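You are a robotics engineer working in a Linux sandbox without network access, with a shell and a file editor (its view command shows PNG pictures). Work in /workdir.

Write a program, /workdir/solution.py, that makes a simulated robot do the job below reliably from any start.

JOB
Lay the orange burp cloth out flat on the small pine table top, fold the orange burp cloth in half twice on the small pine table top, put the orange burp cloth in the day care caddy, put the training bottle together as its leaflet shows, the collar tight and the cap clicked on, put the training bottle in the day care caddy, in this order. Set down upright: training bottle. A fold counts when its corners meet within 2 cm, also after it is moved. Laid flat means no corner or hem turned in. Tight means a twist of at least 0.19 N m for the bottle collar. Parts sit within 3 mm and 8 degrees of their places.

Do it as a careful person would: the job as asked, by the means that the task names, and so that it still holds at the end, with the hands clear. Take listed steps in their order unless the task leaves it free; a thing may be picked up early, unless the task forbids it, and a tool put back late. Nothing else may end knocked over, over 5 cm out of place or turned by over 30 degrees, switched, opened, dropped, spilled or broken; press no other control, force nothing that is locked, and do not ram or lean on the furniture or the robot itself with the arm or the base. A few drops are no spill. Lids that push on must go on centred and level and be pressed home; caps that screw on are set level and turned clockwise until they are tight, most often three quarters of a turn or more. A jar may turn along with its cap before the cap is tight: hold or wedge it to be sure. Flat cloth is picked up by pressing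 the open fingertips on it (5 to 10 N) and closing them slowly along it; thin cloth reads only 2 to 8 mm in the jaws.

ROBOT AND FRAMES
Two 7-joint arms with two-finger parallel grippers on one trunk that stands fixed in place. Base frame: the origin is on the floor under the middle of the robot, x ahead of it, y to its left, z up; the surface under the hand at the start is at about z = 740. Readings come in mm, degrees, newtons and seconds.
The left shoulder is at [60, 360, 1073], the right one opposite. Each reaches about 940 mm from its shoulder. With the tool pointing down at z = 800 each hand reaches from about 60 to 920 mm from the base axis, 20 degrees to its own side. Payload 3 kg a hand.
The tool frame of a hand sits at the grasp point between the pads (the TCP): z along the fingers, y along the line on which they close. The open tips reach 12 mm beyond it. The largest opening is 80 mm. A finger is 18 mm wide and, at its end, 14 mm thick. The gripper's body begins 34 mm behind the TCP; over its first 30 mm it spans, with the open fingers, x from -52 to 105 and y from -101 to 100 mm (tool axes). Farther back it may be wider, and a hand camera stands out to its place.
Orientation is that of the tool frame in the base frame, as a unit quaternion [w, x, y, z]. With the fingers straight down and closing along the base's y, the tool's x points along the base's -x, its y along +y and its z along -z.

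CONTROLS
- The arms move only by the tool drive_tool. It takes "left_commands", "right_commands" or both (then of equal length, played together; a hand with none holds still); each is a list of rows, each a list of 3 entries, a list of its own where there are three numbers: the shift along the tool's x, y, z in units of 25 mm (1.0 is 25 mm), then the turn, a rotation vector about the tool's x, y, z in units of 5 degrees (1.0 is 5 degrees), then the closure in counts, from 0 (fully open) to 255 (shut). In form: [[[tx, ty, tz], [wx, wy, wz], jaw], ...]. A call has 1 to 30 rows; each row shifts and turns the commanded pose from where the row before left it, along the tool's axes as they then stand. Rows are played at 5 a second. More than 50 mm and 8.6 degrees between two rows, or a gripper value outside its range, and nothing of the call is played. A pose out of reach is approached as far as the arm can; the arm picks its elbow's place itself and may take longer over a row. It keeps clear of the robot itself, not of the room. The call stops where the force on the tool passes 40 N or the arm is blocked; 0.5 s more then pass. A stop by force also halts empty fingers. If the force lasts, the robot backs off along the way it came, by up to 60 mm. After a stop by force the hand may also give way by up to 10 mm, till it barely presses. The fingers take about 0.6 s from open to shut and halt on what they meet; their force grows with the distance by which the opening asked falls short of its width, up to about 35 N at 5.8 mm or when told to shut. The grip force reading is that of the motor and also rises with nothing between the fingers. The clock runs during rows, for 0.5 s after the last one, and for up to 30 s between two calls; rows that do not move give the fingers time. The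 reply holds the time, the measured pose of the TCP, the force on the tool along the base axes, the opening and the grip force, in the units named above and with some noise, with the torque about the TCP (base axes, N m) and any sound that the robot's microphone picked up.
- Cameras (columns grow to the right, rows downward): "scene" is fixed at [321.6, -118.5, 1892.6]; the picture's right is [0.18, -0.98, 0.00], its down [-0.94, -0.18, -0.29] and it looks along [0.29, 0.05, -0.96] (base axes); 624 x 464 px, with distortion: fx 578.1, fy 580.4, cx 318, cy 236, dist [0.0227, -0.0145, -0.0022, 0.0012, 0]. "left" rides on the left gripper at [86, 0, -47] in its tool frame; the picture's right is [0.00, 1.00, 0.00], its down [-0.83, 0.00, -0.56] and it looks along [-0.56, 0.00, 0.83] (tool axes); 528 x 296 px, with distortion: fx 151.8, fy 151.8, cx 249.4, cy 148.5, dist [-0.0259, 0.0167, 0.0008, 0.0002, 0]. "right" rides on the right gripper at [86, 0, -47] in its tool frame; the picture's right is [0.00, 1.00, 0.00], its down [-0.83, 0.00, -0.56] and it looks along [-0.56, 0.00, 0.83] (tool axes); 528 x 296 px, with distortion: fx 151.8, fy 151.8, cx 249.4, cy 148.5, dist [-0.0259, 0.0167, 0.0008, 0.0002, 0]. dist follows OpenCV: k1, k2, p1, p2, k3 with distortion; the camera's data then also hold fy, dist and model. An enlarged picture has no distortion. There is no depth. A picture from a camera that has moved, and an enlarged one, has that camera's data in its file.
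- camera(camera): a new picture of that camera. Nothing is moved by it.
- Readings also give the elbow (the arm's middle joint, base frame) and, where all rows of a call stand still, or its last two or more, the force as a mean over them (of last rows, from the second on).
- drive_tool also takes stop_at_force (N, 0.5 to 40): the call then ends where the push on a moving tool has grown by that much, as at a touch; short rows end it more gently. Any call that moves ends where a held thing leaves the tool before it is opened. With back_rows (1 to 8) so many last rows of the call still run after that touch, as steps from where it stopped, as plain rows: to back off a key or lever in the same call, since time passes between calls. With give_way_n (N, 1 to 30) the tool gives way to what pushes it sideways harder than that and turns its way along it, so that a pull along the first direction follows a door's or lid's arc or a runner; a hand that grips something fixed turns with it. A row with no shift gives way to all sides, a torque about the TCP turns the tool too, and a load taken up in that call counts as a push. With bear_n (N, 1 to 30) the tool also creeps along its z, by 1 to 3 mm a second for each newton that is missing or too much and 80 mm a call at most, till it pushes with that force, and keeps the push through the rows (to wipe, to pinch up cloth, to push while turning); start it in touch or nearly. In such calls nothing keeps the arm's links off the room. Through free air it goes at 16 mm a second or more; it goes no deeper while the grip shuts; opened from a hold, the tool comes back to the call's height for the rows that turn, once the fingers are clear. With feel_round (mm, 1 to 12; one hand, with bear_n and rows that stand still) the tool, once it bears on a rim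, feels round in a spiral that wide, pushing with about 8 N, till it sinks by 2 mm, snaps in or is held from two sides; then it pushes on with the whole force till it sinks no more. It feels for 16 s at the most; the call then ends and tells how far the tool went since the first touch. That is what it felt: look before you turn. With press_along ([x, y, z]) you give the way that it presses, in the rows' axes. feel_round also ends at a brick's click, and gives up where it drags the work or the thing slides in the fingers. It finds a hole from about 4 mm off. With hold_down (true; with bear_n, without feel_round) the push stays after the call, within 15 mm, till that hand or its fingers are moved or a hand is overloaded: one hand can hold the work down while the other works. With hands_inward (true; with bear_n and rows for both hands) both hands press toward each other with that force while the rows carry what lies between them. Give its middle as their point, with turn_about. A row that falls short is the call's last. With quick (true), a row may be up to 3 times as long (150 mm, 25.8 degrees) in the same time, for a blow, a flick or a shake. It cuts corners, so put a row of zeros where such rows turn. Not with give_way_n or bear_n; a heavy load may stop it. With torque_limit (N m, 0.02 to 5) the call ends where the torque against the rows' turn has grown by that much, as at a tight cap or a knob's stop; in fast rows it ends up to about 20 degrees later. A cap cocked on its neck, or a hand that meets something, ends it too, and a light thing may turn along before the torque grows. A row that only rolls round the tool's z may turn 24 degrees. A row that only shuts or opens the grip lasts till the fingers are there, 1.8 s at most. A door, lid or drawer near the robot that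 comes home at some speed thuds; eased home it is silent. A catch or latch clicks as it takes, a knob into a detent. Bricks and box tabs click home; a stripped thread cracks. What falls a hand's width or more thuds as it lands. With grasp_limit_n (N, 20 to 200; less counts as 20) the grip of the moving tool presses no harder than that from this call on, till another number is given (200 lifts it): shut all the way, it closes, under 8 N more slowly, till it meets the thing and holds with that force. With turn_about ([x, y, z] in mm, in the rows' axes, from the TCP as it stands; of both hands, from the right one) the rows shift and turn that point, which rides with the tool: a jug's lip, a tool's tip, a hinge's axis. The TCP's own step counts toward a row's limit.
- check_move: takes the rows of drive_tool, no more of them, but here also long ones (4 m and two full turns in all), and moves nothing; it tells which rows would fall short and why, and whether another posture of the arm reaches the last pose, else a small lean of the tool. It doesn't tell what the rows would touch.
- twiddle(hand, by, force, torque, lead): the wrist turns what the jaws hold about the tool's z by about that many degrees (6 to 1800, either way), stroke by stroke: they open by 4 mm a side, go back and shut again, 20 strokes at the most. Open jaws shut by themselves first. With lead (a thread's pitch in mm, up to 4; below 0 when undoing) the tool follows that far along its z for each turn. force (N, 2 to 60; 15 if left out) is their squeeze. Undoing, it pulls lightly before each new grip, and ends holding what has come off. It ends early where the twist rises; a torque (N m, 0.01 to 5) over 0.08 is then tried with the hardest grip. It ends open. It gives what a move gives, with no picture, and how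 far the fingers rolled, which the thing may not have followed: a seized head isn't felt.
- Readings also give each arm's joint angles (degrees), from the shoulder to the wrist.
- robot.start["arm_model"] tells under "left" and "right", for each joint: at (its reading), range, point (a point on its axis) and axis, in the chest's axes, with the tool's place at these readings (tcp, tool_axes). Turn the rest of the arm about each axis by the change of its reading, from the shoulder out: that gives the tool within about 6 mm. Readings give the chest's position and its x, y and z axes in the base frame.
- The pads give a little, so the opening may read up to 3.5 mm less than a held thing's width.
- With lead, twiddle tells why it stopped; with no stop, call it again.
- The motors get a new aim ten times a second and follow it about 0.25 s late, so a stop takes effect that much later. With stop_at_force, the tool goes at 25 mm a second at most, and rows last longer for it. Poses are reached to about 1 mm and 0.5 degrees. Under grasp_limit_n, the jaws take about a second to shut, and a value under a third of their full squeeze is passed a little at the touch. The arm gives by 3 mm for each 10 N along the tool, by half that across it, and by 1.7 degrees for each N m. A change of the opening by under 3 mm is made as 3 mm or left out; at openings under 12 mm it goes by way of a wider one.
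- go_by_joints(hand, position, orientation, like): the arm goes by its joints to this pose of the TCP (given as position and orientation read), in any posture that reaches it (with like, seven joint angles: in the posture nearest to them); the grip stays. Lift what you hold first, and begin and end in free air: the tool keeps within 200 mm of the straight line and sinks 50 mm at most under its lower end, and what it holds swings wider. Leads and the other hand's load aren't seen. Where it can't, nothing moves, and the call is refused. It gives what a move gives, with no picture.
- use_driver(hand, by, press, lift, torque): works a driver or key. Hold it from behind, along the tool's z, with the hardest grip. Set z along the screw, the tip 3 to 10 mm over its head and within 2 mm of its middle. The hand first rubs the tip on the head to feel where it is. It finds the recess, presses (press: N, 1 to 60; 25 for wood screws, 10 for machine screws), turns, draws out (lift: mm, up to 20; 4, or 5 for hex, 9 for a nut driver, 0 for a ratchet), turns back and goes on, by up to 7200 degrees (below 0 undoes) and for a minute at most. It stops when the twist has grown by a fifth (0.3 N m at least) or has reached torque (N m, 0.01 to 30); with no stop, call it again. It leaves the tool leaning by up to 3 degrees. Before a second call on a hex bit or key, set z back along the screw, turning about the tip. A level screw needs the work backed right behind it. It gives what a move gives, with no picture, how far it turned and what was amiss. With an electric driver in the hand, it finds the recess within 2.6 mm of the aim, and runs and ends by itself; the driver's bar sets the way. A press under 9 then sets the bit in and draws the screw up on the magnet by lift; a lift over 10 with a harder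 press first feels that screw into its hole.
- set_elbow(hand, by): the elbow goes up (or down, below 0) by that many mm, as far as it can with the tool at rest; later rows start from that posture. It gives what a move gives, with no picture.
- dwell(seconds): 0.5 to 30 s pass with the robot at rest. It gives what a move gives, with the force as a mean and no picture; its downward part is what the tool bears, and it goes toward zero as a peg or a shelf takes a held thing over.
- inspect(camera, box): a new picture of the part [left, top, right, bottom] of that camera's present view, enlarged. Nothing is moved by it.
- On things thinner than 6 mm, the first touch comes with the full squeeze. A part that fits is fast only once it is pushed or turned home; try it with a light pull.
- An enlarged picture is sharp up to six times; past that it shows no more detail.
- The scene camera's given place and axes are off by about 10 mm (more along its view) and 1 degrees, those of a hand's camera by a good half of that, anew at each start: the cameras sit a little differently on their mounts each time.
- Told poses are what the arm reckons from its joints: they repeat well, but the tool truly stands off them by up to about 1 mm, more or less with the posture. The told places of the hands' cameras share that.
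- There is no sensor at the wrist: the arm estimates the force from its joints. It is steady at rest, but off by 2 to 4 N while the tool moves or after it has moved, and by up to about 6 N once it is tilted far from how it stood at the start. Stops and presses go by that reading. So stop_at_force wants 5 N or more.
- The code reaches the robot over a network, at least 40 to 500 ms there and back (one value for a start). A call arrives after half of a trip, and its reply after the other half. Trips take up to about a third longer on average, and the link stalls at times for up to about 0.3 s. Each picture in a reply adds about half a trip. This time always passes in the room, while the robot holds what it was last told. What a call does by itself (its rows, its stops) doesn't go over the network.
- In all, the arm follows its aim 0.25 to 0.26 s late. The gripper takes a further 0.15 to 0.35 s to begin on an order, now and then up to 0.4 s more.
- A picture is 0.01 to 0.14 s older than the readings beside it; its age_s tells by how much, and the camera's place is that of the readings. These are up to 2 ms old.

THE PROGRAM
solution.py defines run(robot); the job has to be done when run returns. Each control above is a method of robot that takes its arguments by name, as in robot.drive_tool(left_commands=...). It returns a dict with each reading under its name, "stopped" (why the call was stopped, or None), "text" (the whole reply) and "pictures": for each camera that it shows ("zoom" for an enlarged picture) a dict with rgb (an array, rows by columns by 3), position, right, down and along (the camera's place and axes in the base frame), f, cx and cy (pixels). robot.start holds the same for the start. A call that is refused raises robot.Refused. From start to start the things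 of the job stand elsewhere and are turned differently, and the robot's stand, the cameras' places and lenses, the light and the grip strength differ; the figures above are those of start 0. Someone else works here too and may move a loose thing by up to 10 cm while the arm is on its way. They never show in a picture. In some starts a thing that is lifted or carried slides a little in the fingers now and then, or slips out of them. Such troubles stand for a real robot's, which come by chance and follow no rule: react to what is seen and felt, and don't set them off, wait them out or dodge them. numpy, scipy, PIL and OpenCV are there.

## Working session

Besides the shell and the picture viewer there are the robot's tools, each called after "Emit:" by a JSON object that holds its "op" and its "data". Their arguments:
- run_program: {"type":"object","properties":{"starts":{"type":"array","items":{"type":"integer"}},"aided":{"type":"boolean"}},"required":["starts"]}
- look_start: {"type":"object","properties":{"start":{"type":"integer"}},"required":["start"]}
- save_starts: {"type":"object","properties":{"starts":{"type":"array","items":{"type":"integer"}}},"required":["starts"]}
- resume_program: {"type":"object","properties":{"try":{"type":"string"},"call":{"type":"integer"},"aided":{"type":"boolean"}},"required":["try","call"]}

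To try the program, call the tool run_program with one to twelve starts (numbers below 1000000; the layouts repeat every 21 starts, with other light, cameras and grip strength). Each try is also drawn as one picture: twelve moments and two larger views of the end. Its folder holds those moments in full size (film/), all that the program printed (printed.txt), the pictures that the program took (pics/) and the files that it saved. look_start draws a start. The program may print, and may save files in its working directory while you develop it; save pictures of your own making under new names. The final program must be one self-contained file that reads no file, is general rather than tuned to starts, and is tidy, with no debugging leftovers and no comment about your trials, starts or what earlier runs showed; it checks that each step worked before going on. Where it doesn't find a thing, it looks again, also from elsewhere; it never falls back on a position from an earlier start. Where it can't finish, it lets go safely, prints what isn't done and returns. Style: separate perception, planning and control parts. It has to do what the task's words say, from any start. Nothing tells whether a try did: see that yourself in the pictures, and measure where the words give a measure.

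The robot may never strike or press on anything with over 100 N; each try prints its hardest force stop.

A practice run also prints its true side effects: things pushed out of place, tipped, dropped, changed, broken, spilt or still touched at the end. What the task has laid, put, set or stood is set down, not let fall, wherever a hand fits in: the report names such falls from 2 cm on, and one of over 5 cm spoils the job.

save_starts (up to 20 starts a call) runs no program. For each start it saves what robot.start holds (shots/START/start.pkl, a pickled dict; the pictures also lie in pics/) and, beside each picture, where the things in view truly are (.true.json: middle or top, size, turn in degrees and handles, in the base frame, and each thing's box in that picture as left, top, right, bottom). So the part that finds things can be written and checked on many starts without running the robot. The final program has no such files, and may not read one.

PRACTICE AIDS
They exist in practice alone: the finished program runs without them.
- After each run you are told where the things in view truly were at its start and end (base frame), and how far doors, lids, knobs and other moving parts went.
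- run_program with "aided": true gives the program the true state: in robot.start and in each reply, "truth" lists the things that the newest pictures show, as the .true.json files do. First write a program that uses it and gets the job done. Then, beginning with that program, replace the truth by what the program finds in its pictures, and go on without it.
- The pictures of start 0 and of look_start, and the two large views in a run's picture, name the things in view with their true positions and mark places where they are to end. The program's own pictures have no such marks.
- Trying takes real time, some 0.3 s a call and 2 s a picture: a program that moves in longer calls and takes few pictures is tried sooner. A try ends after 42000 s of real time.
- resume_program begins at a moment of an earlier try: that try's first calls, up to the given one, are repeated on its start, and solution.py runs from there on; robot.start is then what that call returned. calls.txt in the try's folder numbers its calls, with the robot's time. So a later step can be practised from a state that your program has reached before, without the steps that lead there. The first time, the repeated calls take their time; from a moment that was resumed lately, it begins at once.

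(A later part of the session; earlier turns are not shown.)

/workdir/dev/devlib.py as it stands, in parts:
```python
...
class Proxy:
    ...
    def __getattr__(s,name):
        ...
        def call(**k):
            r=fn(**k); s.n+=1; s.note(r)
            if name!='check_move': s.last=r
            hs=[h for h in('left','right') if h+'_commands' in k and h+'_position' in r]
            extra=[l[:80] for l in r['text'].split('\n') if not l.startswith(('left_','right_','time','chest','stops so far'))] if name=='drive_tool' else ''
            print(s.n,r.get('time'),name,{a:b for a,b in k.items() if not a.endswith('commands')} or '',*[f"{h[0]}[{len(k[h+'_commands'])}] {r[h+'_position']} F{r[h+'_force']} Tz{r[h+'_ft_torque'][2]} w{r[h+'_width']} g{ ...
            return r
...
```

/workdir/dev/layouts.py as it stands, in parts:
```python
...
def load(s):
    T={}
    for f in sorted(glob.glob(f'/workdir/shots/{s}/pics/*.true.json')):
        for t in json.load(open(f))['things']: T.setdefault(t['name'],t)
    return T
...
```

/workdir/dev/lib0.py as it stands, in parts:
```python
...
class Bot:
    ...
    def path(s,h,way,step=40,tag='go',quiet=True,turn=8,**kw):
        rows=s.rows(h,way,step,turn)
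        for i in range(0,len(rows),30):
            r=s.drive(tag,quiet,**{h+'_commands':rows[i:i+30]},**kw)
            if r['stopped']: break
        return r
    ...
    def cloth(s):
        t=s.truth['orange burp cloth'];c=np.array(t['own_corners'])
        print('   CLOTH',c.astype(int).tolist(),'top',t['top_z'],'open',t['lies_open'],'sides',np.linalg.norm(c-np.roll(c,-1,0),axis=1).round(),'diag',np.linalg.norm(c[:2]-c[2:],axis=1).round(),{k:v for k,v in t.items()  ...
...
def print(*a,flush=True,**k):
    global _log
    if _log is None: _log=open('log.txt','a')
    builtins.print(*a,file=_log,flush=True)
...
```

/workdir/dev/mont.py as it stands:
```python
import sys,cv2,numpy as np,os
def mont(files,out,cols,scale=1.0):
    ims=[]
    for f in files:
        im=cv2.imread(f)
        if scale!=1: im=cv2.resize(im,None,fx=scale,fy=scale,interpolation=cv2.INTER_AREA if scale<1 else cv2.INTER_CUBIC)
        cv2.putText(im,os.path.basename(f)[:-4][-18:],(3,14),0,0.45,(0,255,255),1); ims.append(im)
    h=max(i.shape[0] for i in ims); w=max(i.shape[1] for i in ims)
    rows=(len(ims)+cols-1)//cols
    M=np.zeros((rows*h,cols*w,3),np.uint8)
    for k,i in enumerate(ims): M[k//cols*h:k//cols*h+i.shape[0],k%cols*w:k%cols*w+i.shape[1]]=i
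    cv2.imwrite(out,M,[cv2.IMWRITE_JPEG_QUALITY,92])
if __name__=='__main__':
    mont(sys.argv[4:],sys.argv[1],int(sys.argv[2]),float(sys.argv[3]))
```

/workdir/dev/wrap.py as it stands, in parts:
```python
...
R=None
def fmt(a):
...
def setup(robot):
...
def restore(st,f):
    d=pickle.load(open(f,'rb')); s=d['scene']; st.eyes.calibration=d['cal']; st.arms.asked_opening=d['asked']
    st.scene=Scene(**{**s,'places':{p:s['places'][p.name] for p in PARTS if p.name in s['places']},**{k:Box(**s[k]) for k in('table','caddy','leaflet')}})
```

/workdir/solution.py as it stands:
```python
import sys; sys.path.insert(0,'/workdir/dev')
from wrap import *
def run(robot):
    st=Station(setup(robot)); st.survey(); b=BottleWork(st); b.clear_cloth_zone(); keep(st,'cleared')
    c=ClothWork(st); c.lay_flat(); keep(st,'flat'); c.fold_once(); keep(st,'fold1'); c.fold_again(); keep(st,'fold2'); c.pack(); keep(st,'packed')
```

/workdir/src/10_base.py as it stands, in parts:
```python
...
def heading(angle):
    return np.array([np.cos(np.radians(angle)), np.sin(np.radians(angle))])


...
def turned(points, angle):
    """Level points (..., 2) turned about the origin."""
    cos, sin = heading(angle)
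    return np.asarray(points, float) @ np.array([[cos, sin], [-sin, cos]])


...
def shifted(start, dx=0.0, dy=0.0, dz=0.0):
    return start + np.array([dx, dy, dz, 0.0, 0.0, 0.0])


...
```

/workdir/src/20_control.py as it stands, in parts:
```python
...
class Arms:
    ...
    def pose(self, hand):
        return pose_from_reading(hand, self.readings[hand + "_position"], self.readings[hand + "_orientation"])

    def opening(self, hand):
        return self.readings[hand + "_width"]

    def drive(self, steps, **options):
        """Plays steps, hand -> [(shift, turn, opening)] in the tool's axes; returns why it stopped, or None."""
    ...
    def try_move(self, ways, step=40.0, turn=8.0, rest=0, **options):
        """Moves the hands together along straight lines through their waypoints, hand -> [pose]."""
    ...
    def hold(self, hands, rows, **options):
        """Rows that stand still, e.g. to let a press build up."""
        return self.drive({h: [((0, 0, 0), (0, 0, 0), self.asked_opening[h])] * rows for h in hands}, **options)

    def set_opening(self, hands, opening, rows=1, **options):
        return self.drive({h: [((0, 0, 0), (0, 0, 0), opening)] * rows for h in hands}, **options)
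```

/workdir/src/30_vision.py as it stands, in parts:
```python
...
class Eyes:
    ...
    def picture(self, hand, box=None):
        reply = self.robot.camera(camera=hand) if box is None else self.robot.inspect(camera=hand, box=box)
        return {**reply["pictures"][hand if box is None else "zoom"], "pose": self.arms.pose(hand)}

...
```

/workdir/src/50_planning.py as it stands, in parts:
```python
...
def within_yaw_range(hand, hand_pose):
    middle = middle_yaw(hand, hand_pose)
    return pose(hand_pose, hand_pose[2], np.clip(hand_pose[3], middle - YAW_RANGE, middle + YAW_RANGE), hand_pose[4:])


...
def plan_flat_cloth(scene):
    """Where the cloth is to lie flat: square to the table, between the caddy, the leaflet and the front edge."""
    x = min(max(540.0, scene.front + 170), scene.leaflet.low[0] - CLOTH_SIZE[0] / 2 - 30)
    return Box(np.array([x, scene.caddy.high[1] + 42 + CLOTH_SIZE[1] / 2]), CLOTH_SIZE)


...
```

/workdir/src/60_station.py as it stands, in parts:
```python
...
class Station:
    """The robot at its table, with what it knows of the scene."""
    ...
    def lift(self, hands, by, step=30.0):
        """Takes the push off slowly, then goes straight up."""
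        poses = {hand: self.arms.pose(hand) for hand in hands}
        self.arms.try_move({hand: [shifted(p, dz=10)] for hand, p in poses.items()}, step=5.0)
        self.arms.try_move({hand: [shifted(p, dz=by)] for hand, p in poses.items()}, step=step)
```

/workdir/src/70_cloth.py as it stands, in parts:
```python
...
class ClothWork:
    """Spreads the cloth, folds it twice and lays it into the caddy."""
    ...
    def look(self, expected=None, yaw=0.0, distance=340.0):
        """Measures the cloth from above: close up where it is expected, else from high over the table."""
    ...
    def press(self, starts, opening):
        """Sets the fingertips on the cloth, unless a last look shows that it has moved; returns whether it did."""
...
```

```bash
cd /workdir; for s in 0 18; do echo == $s; sed -n '/KEEP cleared/,$p' runs/084_start$s/steps.log | cut -c1-260; done; echo; tail -12 runs/084_start2/steps.log | cut -c1-220; ls runs/084_start2/pics | tail -12
```

```text
== 0
53 KEEP cleared 53
56 find_cloth [579.  -59.7] 450.00 -> 0.581 Box[529.7 -69.5][364.5 244.6]-13.3 [[442,-171],[679,-224],[616,35],[381,85]] TRUE [[441,-174,741],[679,-225,745],[620,39,741],[379,89,742]] top 777 open gaps [243, 246, 434]
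57 find_cloth [529.7 -69.5] [230.5 185.9] -> 0.585 Box[530.8 -68.5][365.2 246.8]-13.0 [[442,-171],[681,-223],[617,38],[379,87]] TRUE [[441,-174,741],[679,-225,745],[620,39,741],[379,89,742]] top 777 open gaps [243, 246, 434]
62 cloth_has_moved 0.585 Box[530.8 -68.5][365.2 246.8]-13.0 [[442,-171],[681,-223],[617,38],[379,87]] [ 460.2 -149.9] -> False
63 cloth_has_moved 0.585 Box[530.8 -68.5][365.2 246.8]-13.0 [[442,-171],[681,-223],[617,38],[379,87]] [599.2  16.2] -> False
67 press 0.00 -> True
71 slide 0.00 6.00 -> None
75 find_cloth [540.  -63.8] [181. 231.] -> 0.969 Box[542.8 -65.1][280.6 376. ]0.2 [[403,-247],[676,-252],[673,122],[402,113]] TRUE [[401,-249,741],[677,-256,741],[675,124,741],[401,116,741]] top 747 open gaps [276, 274, 463]
75 lay_flat -> None
75 KEEP flat 75
80 cloth_has_moved 0.969 Box[542.8 -65.1][280.6 376. ]0.2 [[403,-247],[676,-252],[673,122],[402,113]] [537.8 104.9] -> False
81 cloth_has_moved 0.969 Box[542.8 -65.1][280.6 376. ]0.2 [[403,-247],[676,-252],[673,122],[402,113]] [ 538.8 -235.2] -> False
85 press 48.00 -> True
87 pinch 48.00 -> True
98 find_cloth [552.8 -65.1] [113. 231.] -> 0.492 Box[568.9 -59.5][140.7 382. ]-3.6 [[489,-243],[623,-254],[646,103],[533,134]] TRUE [[489,-245,743],[494,-242,741],[533,136,741],[522,125,741]] top 771 open gaps [6, 16, 384]
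98 fold_once -> None
98 KEEP fold1 98
101 cloth_has_moved 0.492 Box[568.9 -59.5][140.7 382. ]-3.6 [[489,-243],[623,-254],[646,103],[533,134]] [568.9 -59.5] -> False
104 press 78.00 -> True
110 slide 78.00 8.00 -> None
113 find_cloth [ 527.5 -110. ] [236.  115.4] -> 0.485 Box[ 526.5 -110.1][377.3 141.4]-2.2 [[351,-159],[713,-182],[718,-47],[342,-50]] TRUE [[715,-185,743],[712,-182,741],[334,-147,739],[345,-159,740]] top 772 open gaps [5, 16, 383]
116 find_front_edge Box[710.5 -83.7][720. 935.]0.0 -110.09 -> 349.06 (true 350.00)
116 find_near_hem 349.06 -110.09 -> 340.44
116 measure_overhang -> 8.62
119 cloth_has_moved 0.485 Box[ 526.5 -110.1][377.3 141.4]-2.2 [[351,-159],[713,-182],[718,-47],[342,-50]] [ 526.5 -110.1] -> False
122 press 78.00 -> True
126 slide 78.00 3.00 -> None
129 find_cloth [ 521.1 -110. ] [233.7 115.7] -> 0.483 Box[ 524.3 -110.3][376.8 140.3]-1.6 [[345,-161],[708,-182],[713,-47],[337,-53]] TRUE [[711,-184,743],[708,-182,741],[331,-149,736],[343,-161,740]] top 772 open gaps [4, 17, 382]
132 find_front_edge Box[709.1 -83.7][720. 935.]0.0 -110.27 -> 348.96 (true 350.00)
132 find_near_hem 348.96 -110.27 -> 337.30
132 measure_overhang -> 11.65
132 turn_to_edge 90.00 -> 11.65
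137 scoop -115.11 -> [ 356.5 -115.1  745. ]
137 scoop_at_edge 90.00 -10.00 -> ([ 356.5 -115.1  745. ] 11.65)
145 find_cloth [ 619.7 -115.4] [138. 113.] -> 0.248 Box[ 622.8 -109.6][190.9 146.2]-0.8 [[527,-179],[709,-182],[713,-46],[535,-36]] TRUE [[712,-184,742],[709,-182,741],[719,-158,743],[709,-172,743]] top 769 open gaps [4, 17, 27]
145 fold_again -> None
145 KEEP fold2 145
148 find_caddy Box[709.  -83.7][720. 935.]0.0 -> Box[ 567.5 -396.7][340. 210.]-0.1
151 cloth_has_moved 0.248 Box[ 622.8 -109.6][190.9 146.2]-0.8 [[527,-179],[709,-182],[713,-46],[535,-36]] [ 622.8 -109.6] -> False
154 press 78.00 -> True
161 slide 78.00 8.00 -> None
164 find_cloth [ 430.4 -110. ] [140.4 118.1] -> 0.250 Box[ 428.4 -110.5][190.2 146.7]-3.8 [[333,-166],[512,-187],[527,-45],[344,-33]] TRUE [[344,-32,742],[347,-33,741],[336,-67,742],[346,-43,744]] top 772 open gaps [3, 26, 36]
167 find_front_edge Box[709.  -83.7][720. 935.]0.0 -110.51 -> 348.34 (true 350.00)
167 find_near_hem 348.34 -110.51 -> 337.04
167 measure_overhang -> 11.30
170 cloth_has_moved 0.250 Box[ 428.4 -110.5][190.2 146.7]-3.8 [[333,-166],[512,-187],[527,-45],[344,-33]] [ 428.4 -110.5] -> False
173 press 78.00 -> True
177 slide 78.00 3.00 -> None
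180 find_cloth [ 425.7 -110. ] [140.1 118.4] -> 0.250 Box[ 426.  -111.2][189.8 147.9]-0.8 [[336,-171],[515,-181],[521,-40],[338,-37]] TRUE [[337,-36,743],[341,-37,741],[331,-72,743],[340,-48,744]] top 772 open gaps [5, 26, 36]
183 find_front_edge Box[708.3 -83.7][720. 935.]0.0 -111.16 -> 348.69 (true 350.00)
183 find_near_hem 348.69 -111.16 -> 334.51
183 measure_overhang -> 14.18
183 turn_to_edge 180.00 -> 14.18
188 scoop -93.90 -> [356.2 -93.9 745. ]
188 scoop_at_edge 180.00 16.00 -> ([356.2 -93.9 745. ] 14.18)
199 find_cloth [ 567.5 -396.7] [180. 115.] 750.00 -> 0.246 Box[ 579.  -394.6][186.1 150.2]3.0 [[491,-456],[672,-457],[667,-319],[487,-325]] TRUE [[485,-324,745],[487,-324,745],[483,-361,751],[489,-335,748]] top 776 open gaps [2, 27, 38]
199 pack -> None
199 KEEP packed 199
== 18
66 KEEP cleared 66
69 find_cloth [499.5 -64.1] 450.00 -> 0.571 Box[413.1 -72.6][357.6 244.6]-15.6 [[321,-166],[553,-230],[505,26],[274,89]] TRUE [[318,-171,741],[557,-235,745],[509,31,741],[269,91,742]] top 776 open gaps [247, 247, 435]
70 find_cloth [413.1 -72.6] [230.2 191. ] -> 0.580 Box[413.8 -71.7][361.6 247.3]-15.8 [[321,-168],[555,-233],[507,30],[272,90]] TRUE [[318,-171,741],[557,-235,745],[509,31,741],[269,91,742]] top 776 open gaps [247, 247, 435]
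75 cloth_has_moved 0.580 Box[413.8 -71.7][361.6 247.3]-15.8 [[321,-168],[555,-233],[507,30],[272,90]] [ 340.1 -147.2] -> False
76 cloth_has_moved 0.580 Box[413.8 -71.7][361.6 247.3]-15.8 [[321,-168],[555,-233],[507,30],[272,90]] [487.7   9.9] -> False
80 press 0.00 -> True
84 slide 0.00 6.00 -> None
88 find_cloth [511.7 -63.9] [181. 231.] -> 0.935 Box[511.8 -65.8][277.2 380.6]-1.5 [[371,-249],[638,-250],[647,121],[378,107]] TRUE [[368,-249,745],[640,-254,741],[648,122,741],[373,109,741]] top 755 open gaps [272, 275, 465]
93 cloth_has_moved 0.935 Box[511.8 -65.8][277.2 380.6]-1.5 [[371,-249],[638,-250],[647,121],[378,107]] [ 595.3 -191.7] -> False
94 cloth_has_moved 0.935 Box[511.8 -65.8][277.2 380.6]-1.5 [[371,-249],[638,-250],[647,121],[378,107]] [394.2  84.5] -> False
98 press 0.00 -> True
102 slide 0.00 6.00 -> None
106 find_cloth [511.7 -63.9] [181. 231.] -> 0.976 Box[514.7 -62.3][278.1 374.7]-0.3 [[377,-248],[647,-250],[649,123],[377,121]] TRUE [[374,-251,741],[650,-254,741],[649,124,741],[374,122,741]] top 744 open gaps [276, 275, 466]
106 lay_flat -> None
106 KEEP flat 106
111 cloth_has_moved 0.976 Box[514.7 -62.3][278.1 374.7]-0.3 [[377,-248],[647,-250],[649,123],[377,121]] [511.2 107.1] -> False
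112 cloth_has_moved 0.976 Box[514.7 -62.3][278.1 374.7]-0.3 [[377,-248],[647,-250],[649,123],[377,121]] [ 509.2 -231.6] -> False
116 press 48.00 -> True
118 pinch 48.00 -> True
129 find_cloth [524.7 -62.3] [113. 231.] -> 0.501 Box[534.1 -55.9][139.  387.4]-1.7 [[464,-246],[597,-250],[601,132],[475,121]] TRUE [[461,-250,741],[464,-237,741],[499,140,741],[472,123,741]] top 766 open gaps [13, 32, 392]
129 fold_once -> None
129 KEEP fold1 129
132 cloth_has_moved 0.501 Box[534.1 -55.9][139.  387.4]-1.7 [[464,-246],[597,-250],[601,132],[475,121]] [534.1 -55.9] -> False
135 press 78.00 -> True
141 slide 78.00 8.00 -> None
144 find_cloth [ 430.6 -110. ] [238.7 114.5] -> 0.497 Box[ 430.9 -105.9][384.5 143.6]-1.9 [[255,-160],[621,-174],[623,-40],[246,-34]] TRUE [[625,-176,741],[612,-173,741],[235,-134,740],[251,-162,741]] top 765 open gaps [13, 32, 392]
147 find_front_edge Box[610.9 -82.1][720. 935.]0.0 -105.89 -> 249.70 (true 250.00)
147 find_near_hem 249.70 -105.89 -> 243.84
147 measure_overhang -> 5.86
150 cloth_has_moved 0.497 Box[ 430.9 -105.9][384.5 143.6]-1.9 [[255,-160],[621,-174],[623,-40],[246,-34]] [ 430.9 -105.9] -> False
153 press 78.00 -> True
157 slide 78.00 3.00 -> None
160 find_cloth [ 422.7 -110. ] [237.2 116.8] -> 0.487 Box[ 426.2 -106. ][378.3 145.6]-0.8 [[248,-164],[614,-170],[610,-36],[240,-36]] TRUE [[618,-171,741],[605,-169,741],[230,-137,734],[245,-166,741]] top 765 open gaps [13, 33, 390]
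163 find_front_edge Box[609.7 -82.1][720. 935.]0.0 -106.02 -> 249.58 (true 250.00)
163 find_near_hem 249.58 -106.02 -> 237.78
163 measure_overhang -> 11.80
163 turn_to_edge 90.00 -> 11.80
169 scoop -113.35 -> [ 257.1 -113.4  745. ]
169 scoop_at_edge 90.00 -10.00 -> ([ 257.1 -113.4  745. ] 11.80)
177 find_cloth [ 522.4 -108.7] [138. 113.] -> 0.258 Box[ 532.8 -102.7][195.8 148.4]1.2 [[437,-179],[623,-174],[626,-28],[442,-39]] TRUE [[611,-174,741],[599,-173,741],[627,-143,758],[626,-174,743]] top 771 open gaps [12, 34, 44]
177 fold_again -> None
177 KEEP fold2 177
180 find_caddy Box[609.6 -82.1][720. 935.]0.0 -> Box[ 469.1 -397.5][340. 210.]-0.1
183 cloth_has_moved 0.258 Box[ 532.8 -102.7][195.8 148.4]1.2 [[437,-179],[623,-174],[626,-28],[442,-39]] [ 532.8 -102.7] -> False
186 press 78.00 -> True
193 slide 78.00 8.00 -> None
196 find_cloth [ 333.5 -110. ] [142.9 119.2] -> 0.266 Box[ 333.5 -109.8][200.5 149.3]1.1 [[237,-186],[424,-180],[432,-41],[246,-38]] TRUE [[258,-38,741],[271,-38,741],[238,-70,755],[244,-37,742]] top 770 open gaps [13, 36, 48]
199 find_front_edge Box[609.6 -82.1][720. 935.]0.0 -109.82 -> 249.87 (true 250.00)
199 find_near_hem 249.87 -109.82 -> 241.18
199 measure_overhang -> 8.69
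202 cloth_has_moved 0.266 Box[ 333.5 -109.8][200.5 149.3]1.1 [[237,-186],[424,-180],[432,-41],[246,-38]] [ 333.5 -109.8] -> False
205 press 78.00 -> True
209 slide 78.00 3.00 -> None
212 find_cloth [ 328.2 -110. ] [145.2 119.6] -> 0.269 Box[ 327.5 -111.6][203. 150.]0.0 [[230,-184],[417,-183],[428,-43],[243,-38]] TRUE [[255,-38,741],[268,-38,741],[230,-70,751],[242,-37,742]] top 769 open gaps [13, 36, 51]
215 find_front_edge Box[609.9 -82.1][720. 935.]0.0 -111.65 -> 250.36 (true 250.00)
215 find_near_hem 250.36 -111.65 -> 233.31
215 measure_overhang -> 17.05
218 cloth_has_moved 0.269 Box[ 327.5 -111.6][203. 150.]0.0 [[230,-184],[417,-183],[428,-43],[243,-38]] [ 327.5 -111.6] -> False
221 press 78.00 -> True
225 slide 78.00 3.00 -> None
228 find_cloth [ 330.5 -110. ] [146.5 120. ] -> 0.268 Box[ 331.  -111.5][202. 149.]0.0 [[232,-184],[419,-184],[431,-45],[247,-37]] TRUE [[258,-38,741],[271,-39,741],[235,-69,754],[245,-36,742]] top 768 open gaps [13, 37, 49]
231 find_front_edge Box[610.4 -82.1][720. 935.]0.0 -111.50 -> 250.45 (true 250.00)
231 find_near_hem 250.45 -111.50 -> 236.57
231 measure_overhang -> 13.88
231 turn_to_edge 180.00 -> 13.88
236 ! scoop -95.50 a hand did not get where it was sent (out of reach)
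236 ! scoop_at_edge 180.00 16.00 a hand did not get where it was sent (out of reach)
236 ! pack a hand did not get where it was sent (out of reach)

46 plan_parking name band -> [813.6 391.7]
51 set_down name band [813.6 391.7] 0.00 None -> None
52 find_part name band [793.6 371.7] [834.6 412.7] -> ([812.8 392.7] 0.71) (z 740 err [-0.2 -0.3] tz 740.00 tilt 0)
52 shift name band -> None
53 clear_cloth_zone -> None
53 KEEP cleared 53
56 find_cloth [582.8 -62.1] 450.00 -> None TRUE [[612,-114,741],[858,-138,746],[768,117,741],[522,138,742]] top 776 open gaps [247, 247, 435]
59 find_cloth [562.9 -20.5] 450.00 -> None TRUE [[612,-114,741],[858,-138,746],[768,117,741],[522,138,742]] top 776 open gaps [247, 247, 435]
62 find_cloth [597.2 -87.7] 450.00 -> None TRUE [[612,-114,741],[858,-138,746],[768,117,741],[522,138,742]] top 776 open gaps [247, 247, 435]
65 find_cloth [ 622.7 -178.2] 450.00 -> None TRUE [[612,-114,741],[858,-138,746],[768,117,741],[522,138,742]] top 776 open gaps [247, 247, 435]
68 find_cloth [534.9  32.4] 450.00 -> None TRUE [[612,-114,741],[858,-138,746],[768,117,741],[522,138,742]] top 776 open gaps [247, 247, 435]
68 ! lay_flat the cloth was not found
064_zoom.json
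064_zoom.png
069_right.json
069_right.png
073_right.json
073_right.png
076_right.json
076_right.png
080_right.json
080_right.png
084_right.json
084_right.png
```

```bash
cd /workdir && grep -v '^#' runs/084_start18/calls.log | sed -n '107,129p' | cut -c1-250; grep -v '^#' runs/084_start18/calls.log | sed -n '232,236p' | cut -c1-450; ls runs/084_start18/pics | grep png | tr '\n' ' '; grep -n "def pinch2" -A14 dev/lib0.py | cut -c1-220; grep -n "fold1\|foldH1" dev/*.py runs/0[3-7]*/solution.py | cut -c1-200 | tail
```

```text
107 187.6 drive_tool  l[1] [398.8, 380.6, 1088.8] F[0.1, 1.0, 0.7] Tz0.3 w0.0 g0.0 ["left joints allow a turn about the tool's z of: [170.0, -270.0]"]
108 194.6 drive_tool  l[28] [511.9, 107.5, 849.9] F[-1.0, -0.2, 1.6] Tz0.3 w47.8 g0.0 ["left joints allow a turn about the tool's z of: [350.0, -60.0]"]
109 195.5 drive_tool  r[1] [573.9, -63.7, 1044.0] F[-0.8, -1.0, -0.7] Tz0.27 w79.4 g0.1 ["right joints allow a turn about the tool's z of: [100.0, -240.0]"]
110 200.6 drive_tool  r[20] [509.1, -232.1, 850.7] F[0.1, -1.5, 0.3] Tz0.14 w47.5 g0.1 ["right joints allow a turn about the tool's z of: [20.0, -360.0]"]
111 None camera {'camera': 'left'} 
112 None camera {'camera': 'right'} 
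113 202.3 drive_tool  l[3] [511.0, 106.8, 788.6] F[-0.4, 0.4, 2.0] Tz0.47 w47.8 g0.0 r[3] [509.2, -231.1, 788.5] F[0.5, -1.0, 0.1] Tz0.04 w47.5 g0.0 ["left joints allow a turn about the tool's z of: [350.0, -60.0]", "right joints allow a turn about t
114 203.6 drive_tool  l[3] [511.2, 107.4, 765.2] F[0.8, -0.6, 3.3] Tz0.45 w47.8 g0.1 r[3] [509.6, -232.2, 765.6] F[-0.8, -0.7, -0.3] Tz0.07 w47.5 g0.1 ["left joints allow a turn about the tool's z of: [350.0, -60.0]", "right joints allow a turn about
115 206.5 drive_tool {'stop_at_force': 5.0} l[19] [511.6, 107.6, 753.8] F[0.7, 0.5, 0.9] Tz0.18 w47.8 g0.0 ["left joints allow a turn about the tool's z of: [350.0, -60.0]", 'stopped in row 11 (left hand): the force on the tool changed by as much as 
116 209.2 drive_tool {'stop_at_force': 5.0} r[19] [509.9, -232.2, 753.6] F[0.1, -1.3, 0.6] Tz0.11 w47.5 g0.0 ["right joints allow a turn about the tool's z of: [60.0, -360.0]", 'stopped in row 10 (right hand): the force on the tool changed by as much
117 210.5 drive_tool {'bear_n': 11} l[3] [512.2, 107.0, 753.3] F[-2.5, 1.5, 13.7] Tz0.27 w47.8 g0.1 r[3] [510.4, -232.0, 753.3] F[-2.0, -2.3, 12.1] Tz0.07 w47.5 g0.1 ["left joints allow a turn about the tool's z of: [360.0, -60.0]", "right joints all
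118 215.2 drive_tool {'bear_n': 11} l[8] [512.2, 107.0, 753.5] F[0.4, 0.4, 10.4] Tz0.35 w2.2 g22.0 r[8] [510.8, -231.4, 753.6] F[1.4, -0.4, 6.4] Tz0.13 w1.9 g32.7 ["left joints allow a turn about the tool's z of: [360.0, -60.0]", "right joints allow 
119 216.2 drive_tool  l[2] [511.0, 107.4, 759.0] F[0.0, 0.6, -1.2] Tz0.06 w2.2 g21.0 r[2] [507.4, -232.2, 758.3] F[0.6, 0.9, -1.3] Tz0.13 w1.9 g32.8 ["left joints allow a turn about the tool's z of: [350.0, -60.0]", "right joints allow a turn about t
120 220.5 drive_tool  l[18] [381.2, 108.6, 888.5] F[1.7, -1.2, 2.0] Tz0.12 w2.2 g20.7 r[18] [380.7, -231.8, 887.7] F[2.2, 0.0, 0.0] Tz0.03 w1.9 g32.9 ["left joints allow a turn about the tool's z of: [360.0, 0.0]", "right joints allow a turn about th
121 225.5 drive_tool  l[22] [580.8, 106.6, 764.3] F[0.0, -0.2, 1.5] Tz0.3 w2.2 g21.3 r[22] [578.7, -232.4, 764.1] F[-1.1, 0.0, 1.7] Tz-0.1 w1.9 g32.8 ["left joints allow a turn about the tool's z of: [350.0, -60.0]", "right joints allow a turn about 
122 226.8 drive_tool  l[1] [580.7, 106.7, 764.1] F[0.1, 0.1, 1.1] Tz0.3 w14.2 g0.1 r[1] [578.6, -232.4, 763.8] F[-0.7, -0.2, 1.0] Tz-0.07 w13.9 g0.1 ["left joints allow a turn about the tool's z of: [350.0, -60.0]", "right joints allow a turn about t
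123 228.7 drive_tool  l[6] [612.0, 106.4, 772.0] F[-2.4, 0.4, 0.5] Tz0.17 w14.2 g0.1 r[6] [608.9, -232.4, 772.6] F[-1.7, 0.2, -1.6] Tz-0.06 w13.9 g0.0 ["left joints allow a turn about the tool's z of: [340.0, -50.0]", "right joints allow a turn about
124 229.7 drive_tool  l[2] [612.0, 106.6, 781.7] F[0.3, 0.4, -0.8] Tz-0.13 w14.2 g0.0 r[2] [609.2, -232.4, 782.1] F[1.3, -1.6, 0.4] Tz0.05 w13.9 g0.1 ["left joints allow a turn about the tool's z of: [340.0, -50.0]", "right joints allow a turn about 
125 231.4 drive_tool  l[5] [611.2, 106.5, 902.7] F[1.4, 1.1, 0.2] Tz0.13 w14.2 g0.1 r[5] [609.7, -232.8, 902.8] F[-0.5, -0.7, -0.2] Tz-0.02 w13.9 g0.0 ["left joints allow a turn about the tool's z of: [340.0, -50.0]", "right joints allow a turn about
126 237.4 drive_tool  l[27] [401.2, 379.9, 1090.1] F[1.0, 0.5, 3.1] Tz0.2 w14.2 g0.1 ["left joints allow a turn about the tool's z of: [170.0, -270.0]"]
127 238.7 drive_tool  r[3] [609.2, -233.0, 1004.4] F[-0.5, -0.1, -0.1] Tz0.0 w13.9 g0.2 ["right joints allow a turn about the tool's z of: [20.0, -310.0]"]
128 243.2 drive_tool  r[16] [587.8, -62.1, 1004.0] F[-1.3, -1.4, 2.0] Tz0.12 w79.9 g0.0 ["right joints allow a turn about the tool's z of: [100.0, -270.0]"]
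129 None inspect {'camera': 'right', 'box': [139, 48, 363, 174]} 
232 416.8 drive_tool  r[1] [269.8, -49.0, 894.9] F[0.2, -1.9, 1.0] Tz0.23 w79.7 g0.2 ["right joints allow a turn about the tool's z of: [180.0, -180.0]"]
233 419.6 drive_tool  r[8] [242.4, -95.3, 847.0] F[-0.2, -1.5, -0.5] Tz0.24 w79.7 g0.0 ["right joints allow a turn about the tool's z of: [190.0, -160.0]"]
234 421.0 drive_tool  r[4] [242.1, -95.4, 767.7] F[-0.7, 0.8, 0.3] Tz0.05 w79.7 g0.0 ["right joints allow a turn about the tool's z of: [170.0, -260.0]"]
235 422.5 drive_tool  r[16] [247.2, -95.5, 751.7] F[-1.6, -1.1, -1.1] Tz0.0 w79.7 g0.1 ['right hand out of reach, approached as far as the arm can: row 4 (row 4: the arm', "right joints allow a turn about the tool's z of: [160.0, -180.0]"]
236 424.5 drive_tool  r[7] [281.8, -95.3, 767.0] F[-27.4, 1.3, -21.5] Tz-0.2 w80.2 g0.9 ["right joints allow a turn about the tool's z of: [180.0, -250.0]"]
000_left.png 000_right.png 000_scene.png 003_left.png 004_right.png 007_left.png 008_right.png 010_left.png 011_right.png 014_left.png 015_right.png 019_right.png 023_right.png 028_zoom.png 031_zoom.png 035_zoom.png 048_zoom.png 051_zoom.png 064_zoom.png 068_zoom.png 081_zoom.png 086_right.png 087_zoom.png 095_right.png 096_left.png 111_zoom.png 117_right.png 118_left.png 133_zoom.png 139_left.png 140_right.png 160_zoom.png 163_right.png 177_zoom.png 180_zoom.png 183_right.png 194_zoom.png 198_zoom.png 213_zoom.png 216_right.png 220_right.png 234_zoom.png 237_zoom.png 240_right.png 251_zoom.png 254_zoom.png 258_right.png 268_zoom.png 271_zoom.png dev/clothx.py:8:    def fold1(s,c,W=42,side=45,bias=4,F=7,z1=764,wipe=30):
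dev/f2.py:57:def foldH1(x,c,bias=0,W=48,side=18,F=11,sg=-1):
dev/f2.py:71:    return C3(x,'  fold1')
runs/035_start15/solution.py:4:    x=X(robot); c=x.snap(); c=foldH1(x,c); foldH2(x,c)
runs/036_start15/solution.py:4:    x=X(robot); c=x.snap(); c=foldH1(x,c); foldH2(x,c)
```

View /workdir/runs/084_start18/film.png

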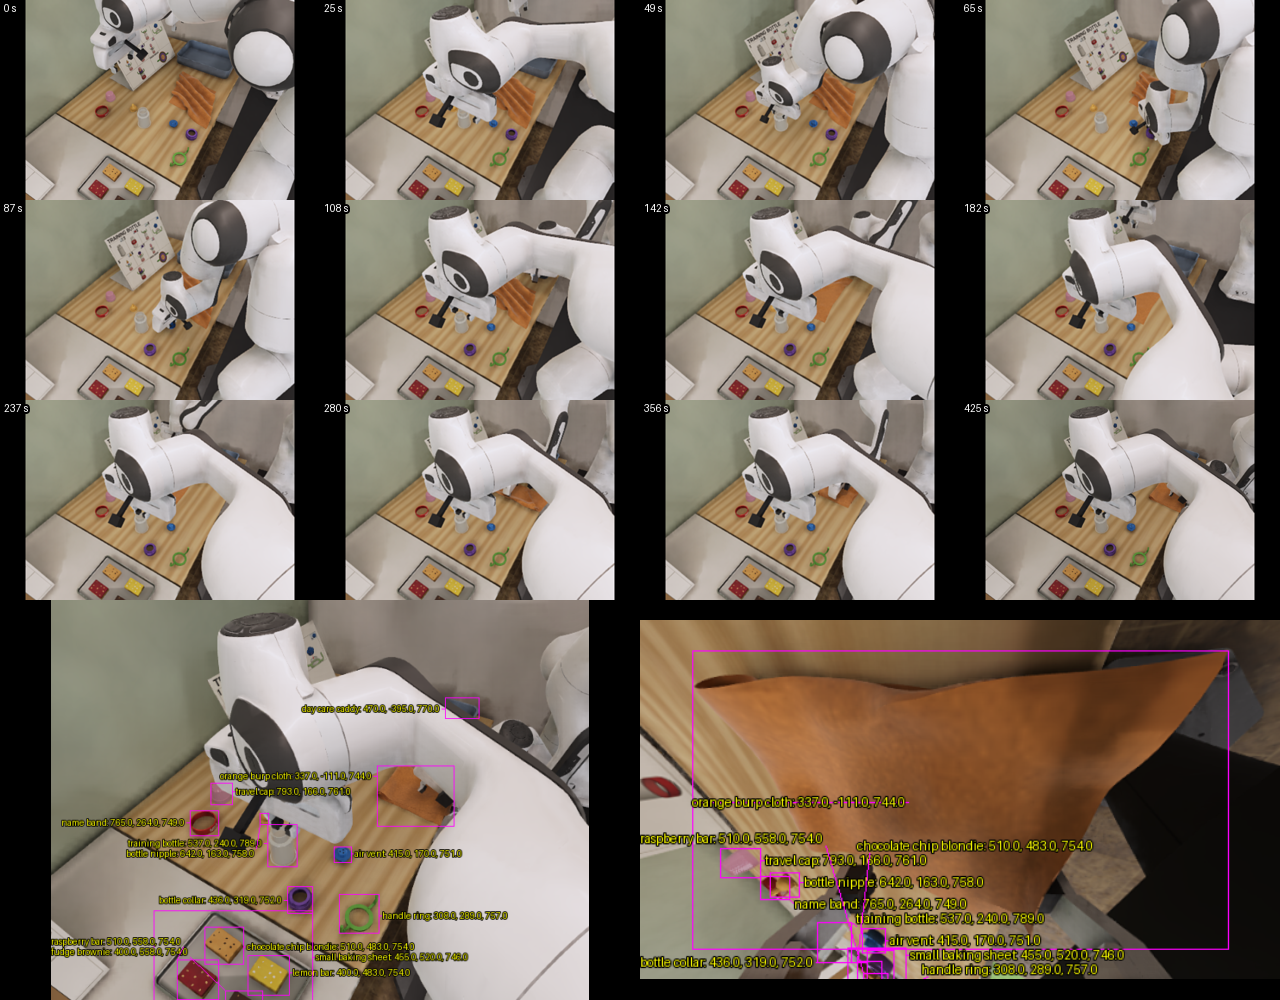

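```bash
cd /workdir && P=runs/084_start18/pics; Q=runs/084_start0/pics; ls $Q | grep png | tr '\n' ' ' | cut -c300-; python dev/mont.py /tmp/m.jpg 2 1.0 $P/133_zoom.png $P/160_zoom.png $P/177_zoom.png $P/213_zoom.png runs/084_start2/pics/069_right.png runs/084_start2/pics/076_right.png; grep -n "out of reach" runs/084_start18/*.txt | cut -c1-600 | tail -3; grep -n "pinch2" -A14 dev/*.py | grep -A14 "def pinch2" | cut -c1-240; grep -n "  fold1\|hang1" dev/results.txt | tail -30 | cut -c1-200
```

```text
_left.png 095_zoom.png 102_left.png 103_right.png 124_zoom.png 127_right.png 141_zoom.png 145_zoom.png 148_right.png 159_zoom.png 163_zoom.png 177_zoom.png 181_right.png 184_right.png 199_zoom.png 202_zoom.png 205_right.png 216_zoom.png 219_zoom.png 237_zoom.png 
runs/084_start18/printed.txt:30:    raise Trouble(f"a hand did not get where it was sent ({stopped or 'out of reach'})")
runs/084_start18/printed.txt:31:core.Trouble: a hand did not get where it was sent (out of reach)
```

View /tmp/m.jpg

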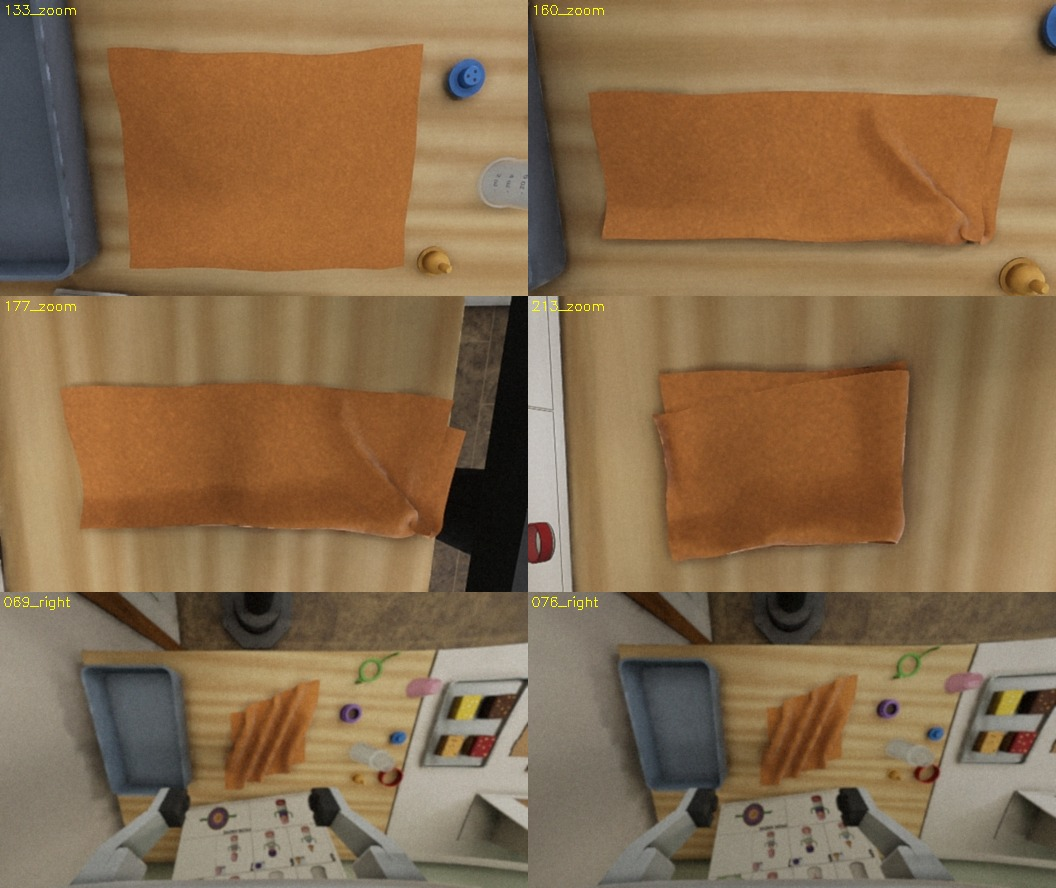

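```bash
cd /workdir && grep -l "130,135\|130,118" runs/*/solution.py dev/*.py *.py 2>/dev/null | tr '\n' ' '; grep -rn "pinch2" --include=*.py . | grep "def " | cut -c1-100 | head -3; f=$(grep -l "130,118" runs/*/solution.py | tail -1); echo $f; cat $f | cut -c1-250; for d in $(grep -l "130,118" runs/*/solution.py); do grep "   C " $(dirname $d)/printed.txt | tail -1 | cut -c1-170; done; ls dev
```

```text
runs/028_start15/solution.py runs/029_start15/solution.py ./dev/lib0.py:118:def _pinch2(s,hs,W,F=7,dw=4,z0=760):
runs/029_start15/solution.py
import sys; sys.path.insert(0,'/workdir/dev')
from clothx import *
def run(robot):
    x=X(robot); b=x.b; hs=['left','right']; b.jaw={h:255 for h in hs}
    p0={h:b.pose(h)[0]*[1,1,0]+[0,0,753] for h in hs}; u=np.array([1.,0])
    def at(s,z): return {h:(p0[h]+[*(s*u),z],None) for h in hs}
    b.many(at(-130,135),25); last=(-130,135)
    for p in [(-130,118),(-80,98),(30,30),(70,11)]:
        n=int(max(2,np.hypot(p[0]-last[0],p[1]-last[1])/12))
        W=[at(*(np.array(last)+(np.array(p)-last)*(i+1)/n)) for i in range(n)]
        b.multi({h:[w[h] for w in W] for h in hs}); last=p
    b.multi({h:[(None,None)]*1 for h in hs},[14])
    b.many({h:(b.pose(h)[0]+[*(30*u),8],None) for h in hs},6)
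    b.many({h:(b.pose(h)[0]+[0,0,150],None) for h in hs},30)
    b.many({'left':([620,300,1200],down(90)),'right':([620,-100,900],down(0))})
    c=x.snap(); x.snap([*(c.mean(0)+[60,0]),745],100); b.cam('right')
__pycache__
asm.py
clothx.py
collect.py
devlib.py
f2.py
last.sh
layouts.py
lib0.py
mont.py
plot.py
queue.json
quiet.txt
results.txt
sheet.py
show.sh
t_cal.py
t_col.py
t_pad.py
t_prof.py
t_prof2.py
t_scene.py
t_top.py
t_true.py
t_w.py
wrap.py
```

```bash
cd /workdir && sed -n '118,135p' dev/lib0.py | cut -c1-240; for r in 023 024 025 026 027 028 029; do for d in runs/${r}_*; do echo "== $d"; grep -v '^import\|^from\|^def run' $d/solution.py | grep -i "fold1\|pinch2" | cut -c1-200; grep "   C " $d/printed.txt | cut -c1-170 | tail -2; done; done; cat dev/results.txt | head -5 | cut -c1-150
```

```text
def _pinch2(s,hs,W,F=7,dw=4,z0=760):
    for h in hs:
        s.go(h,[*s.pose(h)[0][:2],z0],None,10)
        s.drive('touch',**{h+'_commands':[[[0,0,1.5/25],[0,0,0],s.jaw[h]]]*20},stop_at_force=5)
    s.multi({h:[(None,None)]*3 for h in hs},bear_n=F,quiet=False)
    ws=list(np.arange(W-dw,5,-dw))+[0]
    for k in range(3):
        r=s.multi({h:[(None,None)]*len(ws) for h in hs},ws,quiet=False,bear_n=F)
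        if not r['stopped']: break
        w=max(s.last[h+'_width'] for h in hs); ws=[x for x in ws if x<w-3] or [0]
Bot.pinch2=_pinch2
SH={'left':np.array([60,360,1073.]),'right':np.array([60,-360,1073.])}
def stretch(h,P,R):
    z=R[:,2];w=np.array(P)-207*z-SH[h];r=w-(w@z)*z
    return np.linalg.norm(w-88*unit(r))
def lean(h,Ps,R,lim=703):
    far=max(Ps,key=lambda P:stretch(h,P,R)); r=unit([*(np.array(far)-SH[h])[:2],0]); ax=np.cross(r,[0,0,1])
    for a in range(0,26):
== runs/023_start15
    c=x.fold1(c)
== runs/024_start15
== runs/025_start15
== runs/026_start15
== runs/027_start15
== runs/028_start15
    b.pinch2(['left','right'],W,F=11,dw=8)
== runs/029_start15
053 {'bias': -12}
053    hang spread 82 R-L (-25,-16,54) gapR (13,11,-12) gapL (23,3,-11) top 972.0 w 2.2 14.0
053    final spread 72 R-L (-24,46,0) gapR (11,-8,-3) gapL (28,-16,-2) top 765.0 w 20.2 14.0
054 {'bias': 12}
054    hang spread 49 R-L (-11,-26,-31) gapR (-1,12,-10) gapL (16,-7,-13) top 969.0 w 2.0 14.0
```

```bash
cd /workdir && sed -n '104,108p' runs/084_start18/calls.txt | cut -c1-120; tail -3 runs/084_start18/calls.txt | cut -c1-500
cat >> dev/wrap.py <<'EOF'
def pop():
    q=json.load(open('/workdir/dev/queue.json')); json.dump(q[1:],open('/workdir/dev/queue.json','w')); return q[0]
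def res(*a):
    print(os.path.basename(os.getcwd())[:3],*[fmt(x) if not isinstance(x,(dict,)) else x for x in a],file=open('/workdir/dev/results.txt','a'))
def resume(robot,run,tag):
    st=Station(setup(robot)); restore(st,f'/workdir/runs/{run}/state_{tag}.pk'); st.arms.readings.update(R.dwell(seconds=0.5)); return st
SC=[]
def snap(P=None,hf=200):
    """zoomed scene picture about P; returns the true corners"""
    if not SC: SC.append(R.camera(camera='scene')['pictures']['scene'])
    s=SC[0]; P=np.array(R.truth['orange burp cloth']['centre'] if P is None else P,float)-s['position']; d=P@s['along']
    u,v=s['cx']+s['f']*(P@s['right'])/d,s['cy']+s['f']*(P@s['down'])/d; h=s['f']*hf/d
    R.inspect(camera='scene',box=[int(max(0,u-h*1.34)),int(max(0,v-h)),int(min(624,u+h*1.34)),int(min(464,v+h))])
    return np.array(R.truth['orange burp cloth']['own_corners'])
def ints(a): return str(np.round(a).astype(int).tolist()).replace(' ','')
EOF
sed -i "s/extra=\[l\[:80\] for l in/extra=[l[:200] for l in/" dev/wrap.py
cat > dev/e1.py <<'EOF'
from wrap import *
import wrap
def run(robot):
    o=dict(run='084_start18',W=48,F=11,bias=4.5,side=18,limit=200,dw=8,path=[(-130,135),(-130,118),(-80,98),(30,30),(70,11)],op=14,wipe=(30,8),H=135); o.update(e:=pop()); res(e)
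    st=resume(robot,o['run'],'flat'); c=ClothWork(st); a=st.arms; c.look(plan_flat_cloth(st.scene),distance=380.); box=c.cloth.box; u=heading(box.yaw)
    P={h:within_yaw_range(h,pose(box.centre+turned([-o['bias'],s*(box.size[1]/2-o['side'])],box.yaw),753,box.yaw+90*s)) for h,s in((LEFT,1),(RIGHT,-1))}
    c.press(P,o['W']); hs=list(P); a.hold(hs,3,bear_n=o['F'],grasp_limit_n=o['limit']); C0=snap()
    def rep(tag,**k):
        C=snap(**k); T={h:a.pose(h)[:3] for h in hs}
        res('  ',tag,'R near,far',ints(C[[0,1]]-T[RIGHT]),'L',ints(C[[3,2]]-T[LEFT]),'gaps',ints([C[1]-C[0],C[2]-C[3]]),'w',a.opening(RIGHT),a.opening(LEFT))
    rep('start'); w=o['W']
    for _ in range(3):
        if a.drive({h:[((0,0,0),(0,0,0),x) for x in [*np.arange(w-o['dw'],1,-o['dw']),0.,0.,0.]] for h in hs},bear_n=o['F']) is None: break
        w=max(a.opening(h) for h in hs)
    rep('pinch'); [st.eyes.picture(h) for h in hs]
    at=lambda s,z:{h:[shifted(P[h],*(s*u),z)] for h in hs}
    a.try_move(at(0,10),step=5.); a.try_move(at(0,o['H']),step=16.); rep('hang')
    for s,z in o['path']: a.try_move(at(s,z),step=12.)
    rep('laid'); a.set_opening(hs,o['op']); a.try_move(at(s+o['wipe'][0],z+o['wipe'][1]),step=6.); st.lift(hs,130.); rep('final')
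    c.look(Box(box.centre+[10,0],STRIP_SIZE))
EOF
cat > solution.py <<'EOF'
import sys; sys.path.insert(0,'/workdir/dev')
from e1 import run
EOF
echo '[{"limit":20},{"limit":200},{"W":32}]' > dev/queue.json; : > dev/results.txt
```

```text
104 182.3 s drive_tool
105 186.5 s drive_tool
106 186.7 s inspect
107 187.6 s drive_tool
108 194.6 s drive_tool
234 421.0 s drive_tool
235 422.5 s drive_tool
236 424.5 s drive_tool
```

Emit:
{"op": "resume_program", "data": {"try": "084_start18", "call": 106, "aided": true}}

```text
start 18: the program ran to its end; ended at 253 s after 40 calls; force stops 1, the hardest at 50 N; side effects: none; picture: runs/085_start18/film.png
truly, at the start (base frame, mm): orange burp cloth middle [413.0, -72.0, 751.0], its own corners [[318.0, -171.0, 741.0], [557.0, -235.0, 745.0], [509.0, 31.0, 741.0], [269.0, 91.0, 742.0]], 60% lying open; small pine table top top [610.0, -82.0, 740.0], turned 90.0 degrees; day caddy top [470.0, -395.0, 744.0], turned -90.0 degrees; training bottle middle [541.0, 211.0, 789.0], turned -7.0 degrees; name band middle [765.0, 264.0, 749.0], turned -86.0 degrees; handle ring middle [308.0, 289.0, 757.0], turned 73.0 degrees; air vent middle [415.0, 147.0, 751.0], turned 150.0 degrees; bottle nipple middle [642.0, 163.0, 758.0], turned -101.0 degrees; bottle collar middle [315.0, 158.0, 752.0], turned -32.0 degrees; travel cap middle [793.0, 166.0, 761.0], turned 102.0 degrees; bottle leaflet middle [794.0, -157.0, 873.0], turned -96.0 degrees; day care caddy middle [470.0, -395.0, 770.0], turned -90.0 degrees; chocolate chip blondie middle [510.0, 483.0, 754.0], turned -93.0 degrees
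truly, at the end (base frame, mm): orange burp cloth middle [525.0, -63.0, 742.0], its own corners [[462.0, -254.0, 742.0], [465.0, -253.0, 741.0], [470.0, 126.0, 741.0], [460.0, 122.0, 741.0]], 50% lying open; small pine table top top [610.0, -82.0, 740.0], turned 90.0 degrees; day caddy top [470.0, -395.0, 744.0], turned -90.0 degrees; training bottle middle [537.0, 240.0, 789.0], turned -4.0 degrees; name band middle [765.0, 264.0, 749.0], turned -86.0 degrees; handle ring middle [308.0, 289.0, 757.0], turned 73.0 degrees; air vent middle [415.0, 170.0, 751.0], turned 153.0 degrees; bottle nipple middle [642.0, 163.0, 758.0], turned -101.0 degrees; bottle collar middle [436.0, 319.0, 752.0], turned 60.0 degrees; travel cap middle [793.0, 166.0, 761.0], turned 102.0 degrees; bottle leaflet middle [794.0, -157.0, 873.0], turned -96.0 degrees; lemon bar middle [400.0, 483.0, 754.0], turned -89.0 degrees; chocolate chip blondie middle [510.0, 483.0, 754.0], turned -93.0 degrees; small baking sheet middle [455.0, 520.0, 746.0], turned -90.0 degrees; fudge brownie middle [400.0, 558.0, 754.0], turned -87.0 degrees; raspberry bar middle [510.0, 558.0, 754.0], turned -91.0 degrees
```

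Emit:
{"op": "resume_program", "data": {"try": "084_start18", "call": 106, "aided": true}}

```text
start 18: the program ran to its end; ended at 257 s after 40 calls; force stops 0; side effects: none; picture: runs/086_start18/film.png
truly, at the start (base frame, mm): orange burp cloth middle [413.0, -72.0, 751.0], its own corners [[318.0, -171.0, 741.0], [557.0, -235.0, 745.0], [509.0, 31.0, 741.0], [269.0, 91.0, 742.0]], 60% lying open; small pine table top top [610.0, -82.0, 740.0], turned 90.0 degrees; day caddy top [470.0, -395.0, 744.0], turned -90.0 degrees; training bottle middle [541.0, 211.0, 789.0], turned -7.0 degrees; name band middle [765.0, 264.0, 749.0], turned -86.0 degrees; handle ring middle [308.0, 289.0, 757.0], turned 73.0 degrees; air vent middle [415.0, 147.0, 751.0], turned 150.0 degrees; bottle nipple middle [642.0, 163.0, 758.0], turned -101.0 degrees; bottle collar middle [315.0, 158.0, 752.0], turned -32.0 degrees; travel cap middle [793.0, 166.0, 761.0], turned 102.0 degrees; bottle leaflet middle [794.0, -157.0, 873.0], turned -96.0 degrees; day care caddy middle [470.0, -395.0, 770.0], turned -90.0 degrees; chocolate chip blondie middle [510.0, 483.0, 754.0], turned -93.0 degrees
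truly, at the end (base frame, mm): orange burp cloth middle [527.0, -63.0, 742.0], its own corners [[463.0, -254.0, 742.0], [467.0, -252.0, 741.0], [471.0, 126.0, 741.0], [460.0, 122.0, 741.0]], 50% lying open; small pine table top top [610.0, -82.0, 740.0], turned 90.0 degrees; day caddy top [470.0, -395.0, 744.0], turned -90.0 degrees; training bottle middle [537.0, 240.0, 789.0], turned -4.0 degrees; name band middle [765.0, 264.0, 749.0], turned -86.0 degrees; handle ring middle [308.0, 289.0, 757.0], turned 73.0 degrees; air vent middle [415.0, 170.0, 751.0], turned 153.0 degrees; bottle nipple middle [642.0, 163.0, 758.0], turned -101.0 degrees; bottle collar middle [436.0, 319.0, 752.0], turned 60.0 degrees; travel cap middle [793.0, 166.0, 761.0], turned 102.0 degrees; bottle leaflet middle [794.0, -157.0, 873.0], turned -96.0 degrees; lemon bar middle [400.0, 483.0, 754.0], turned -89.0 degrees; chocolate chip blondie middle [510.0, 483.0, 754.0], turned -93.0 degrees; small baking sheet middle [455.0, 520.0, 746.0], turned -90.0 degrees; fudge brownie middle [400.0, 558.0, 754.0], turned -87.0 degrees; raspberry bar middle [510.0, 558.0, 754.0], turned -91.0 degrees
```

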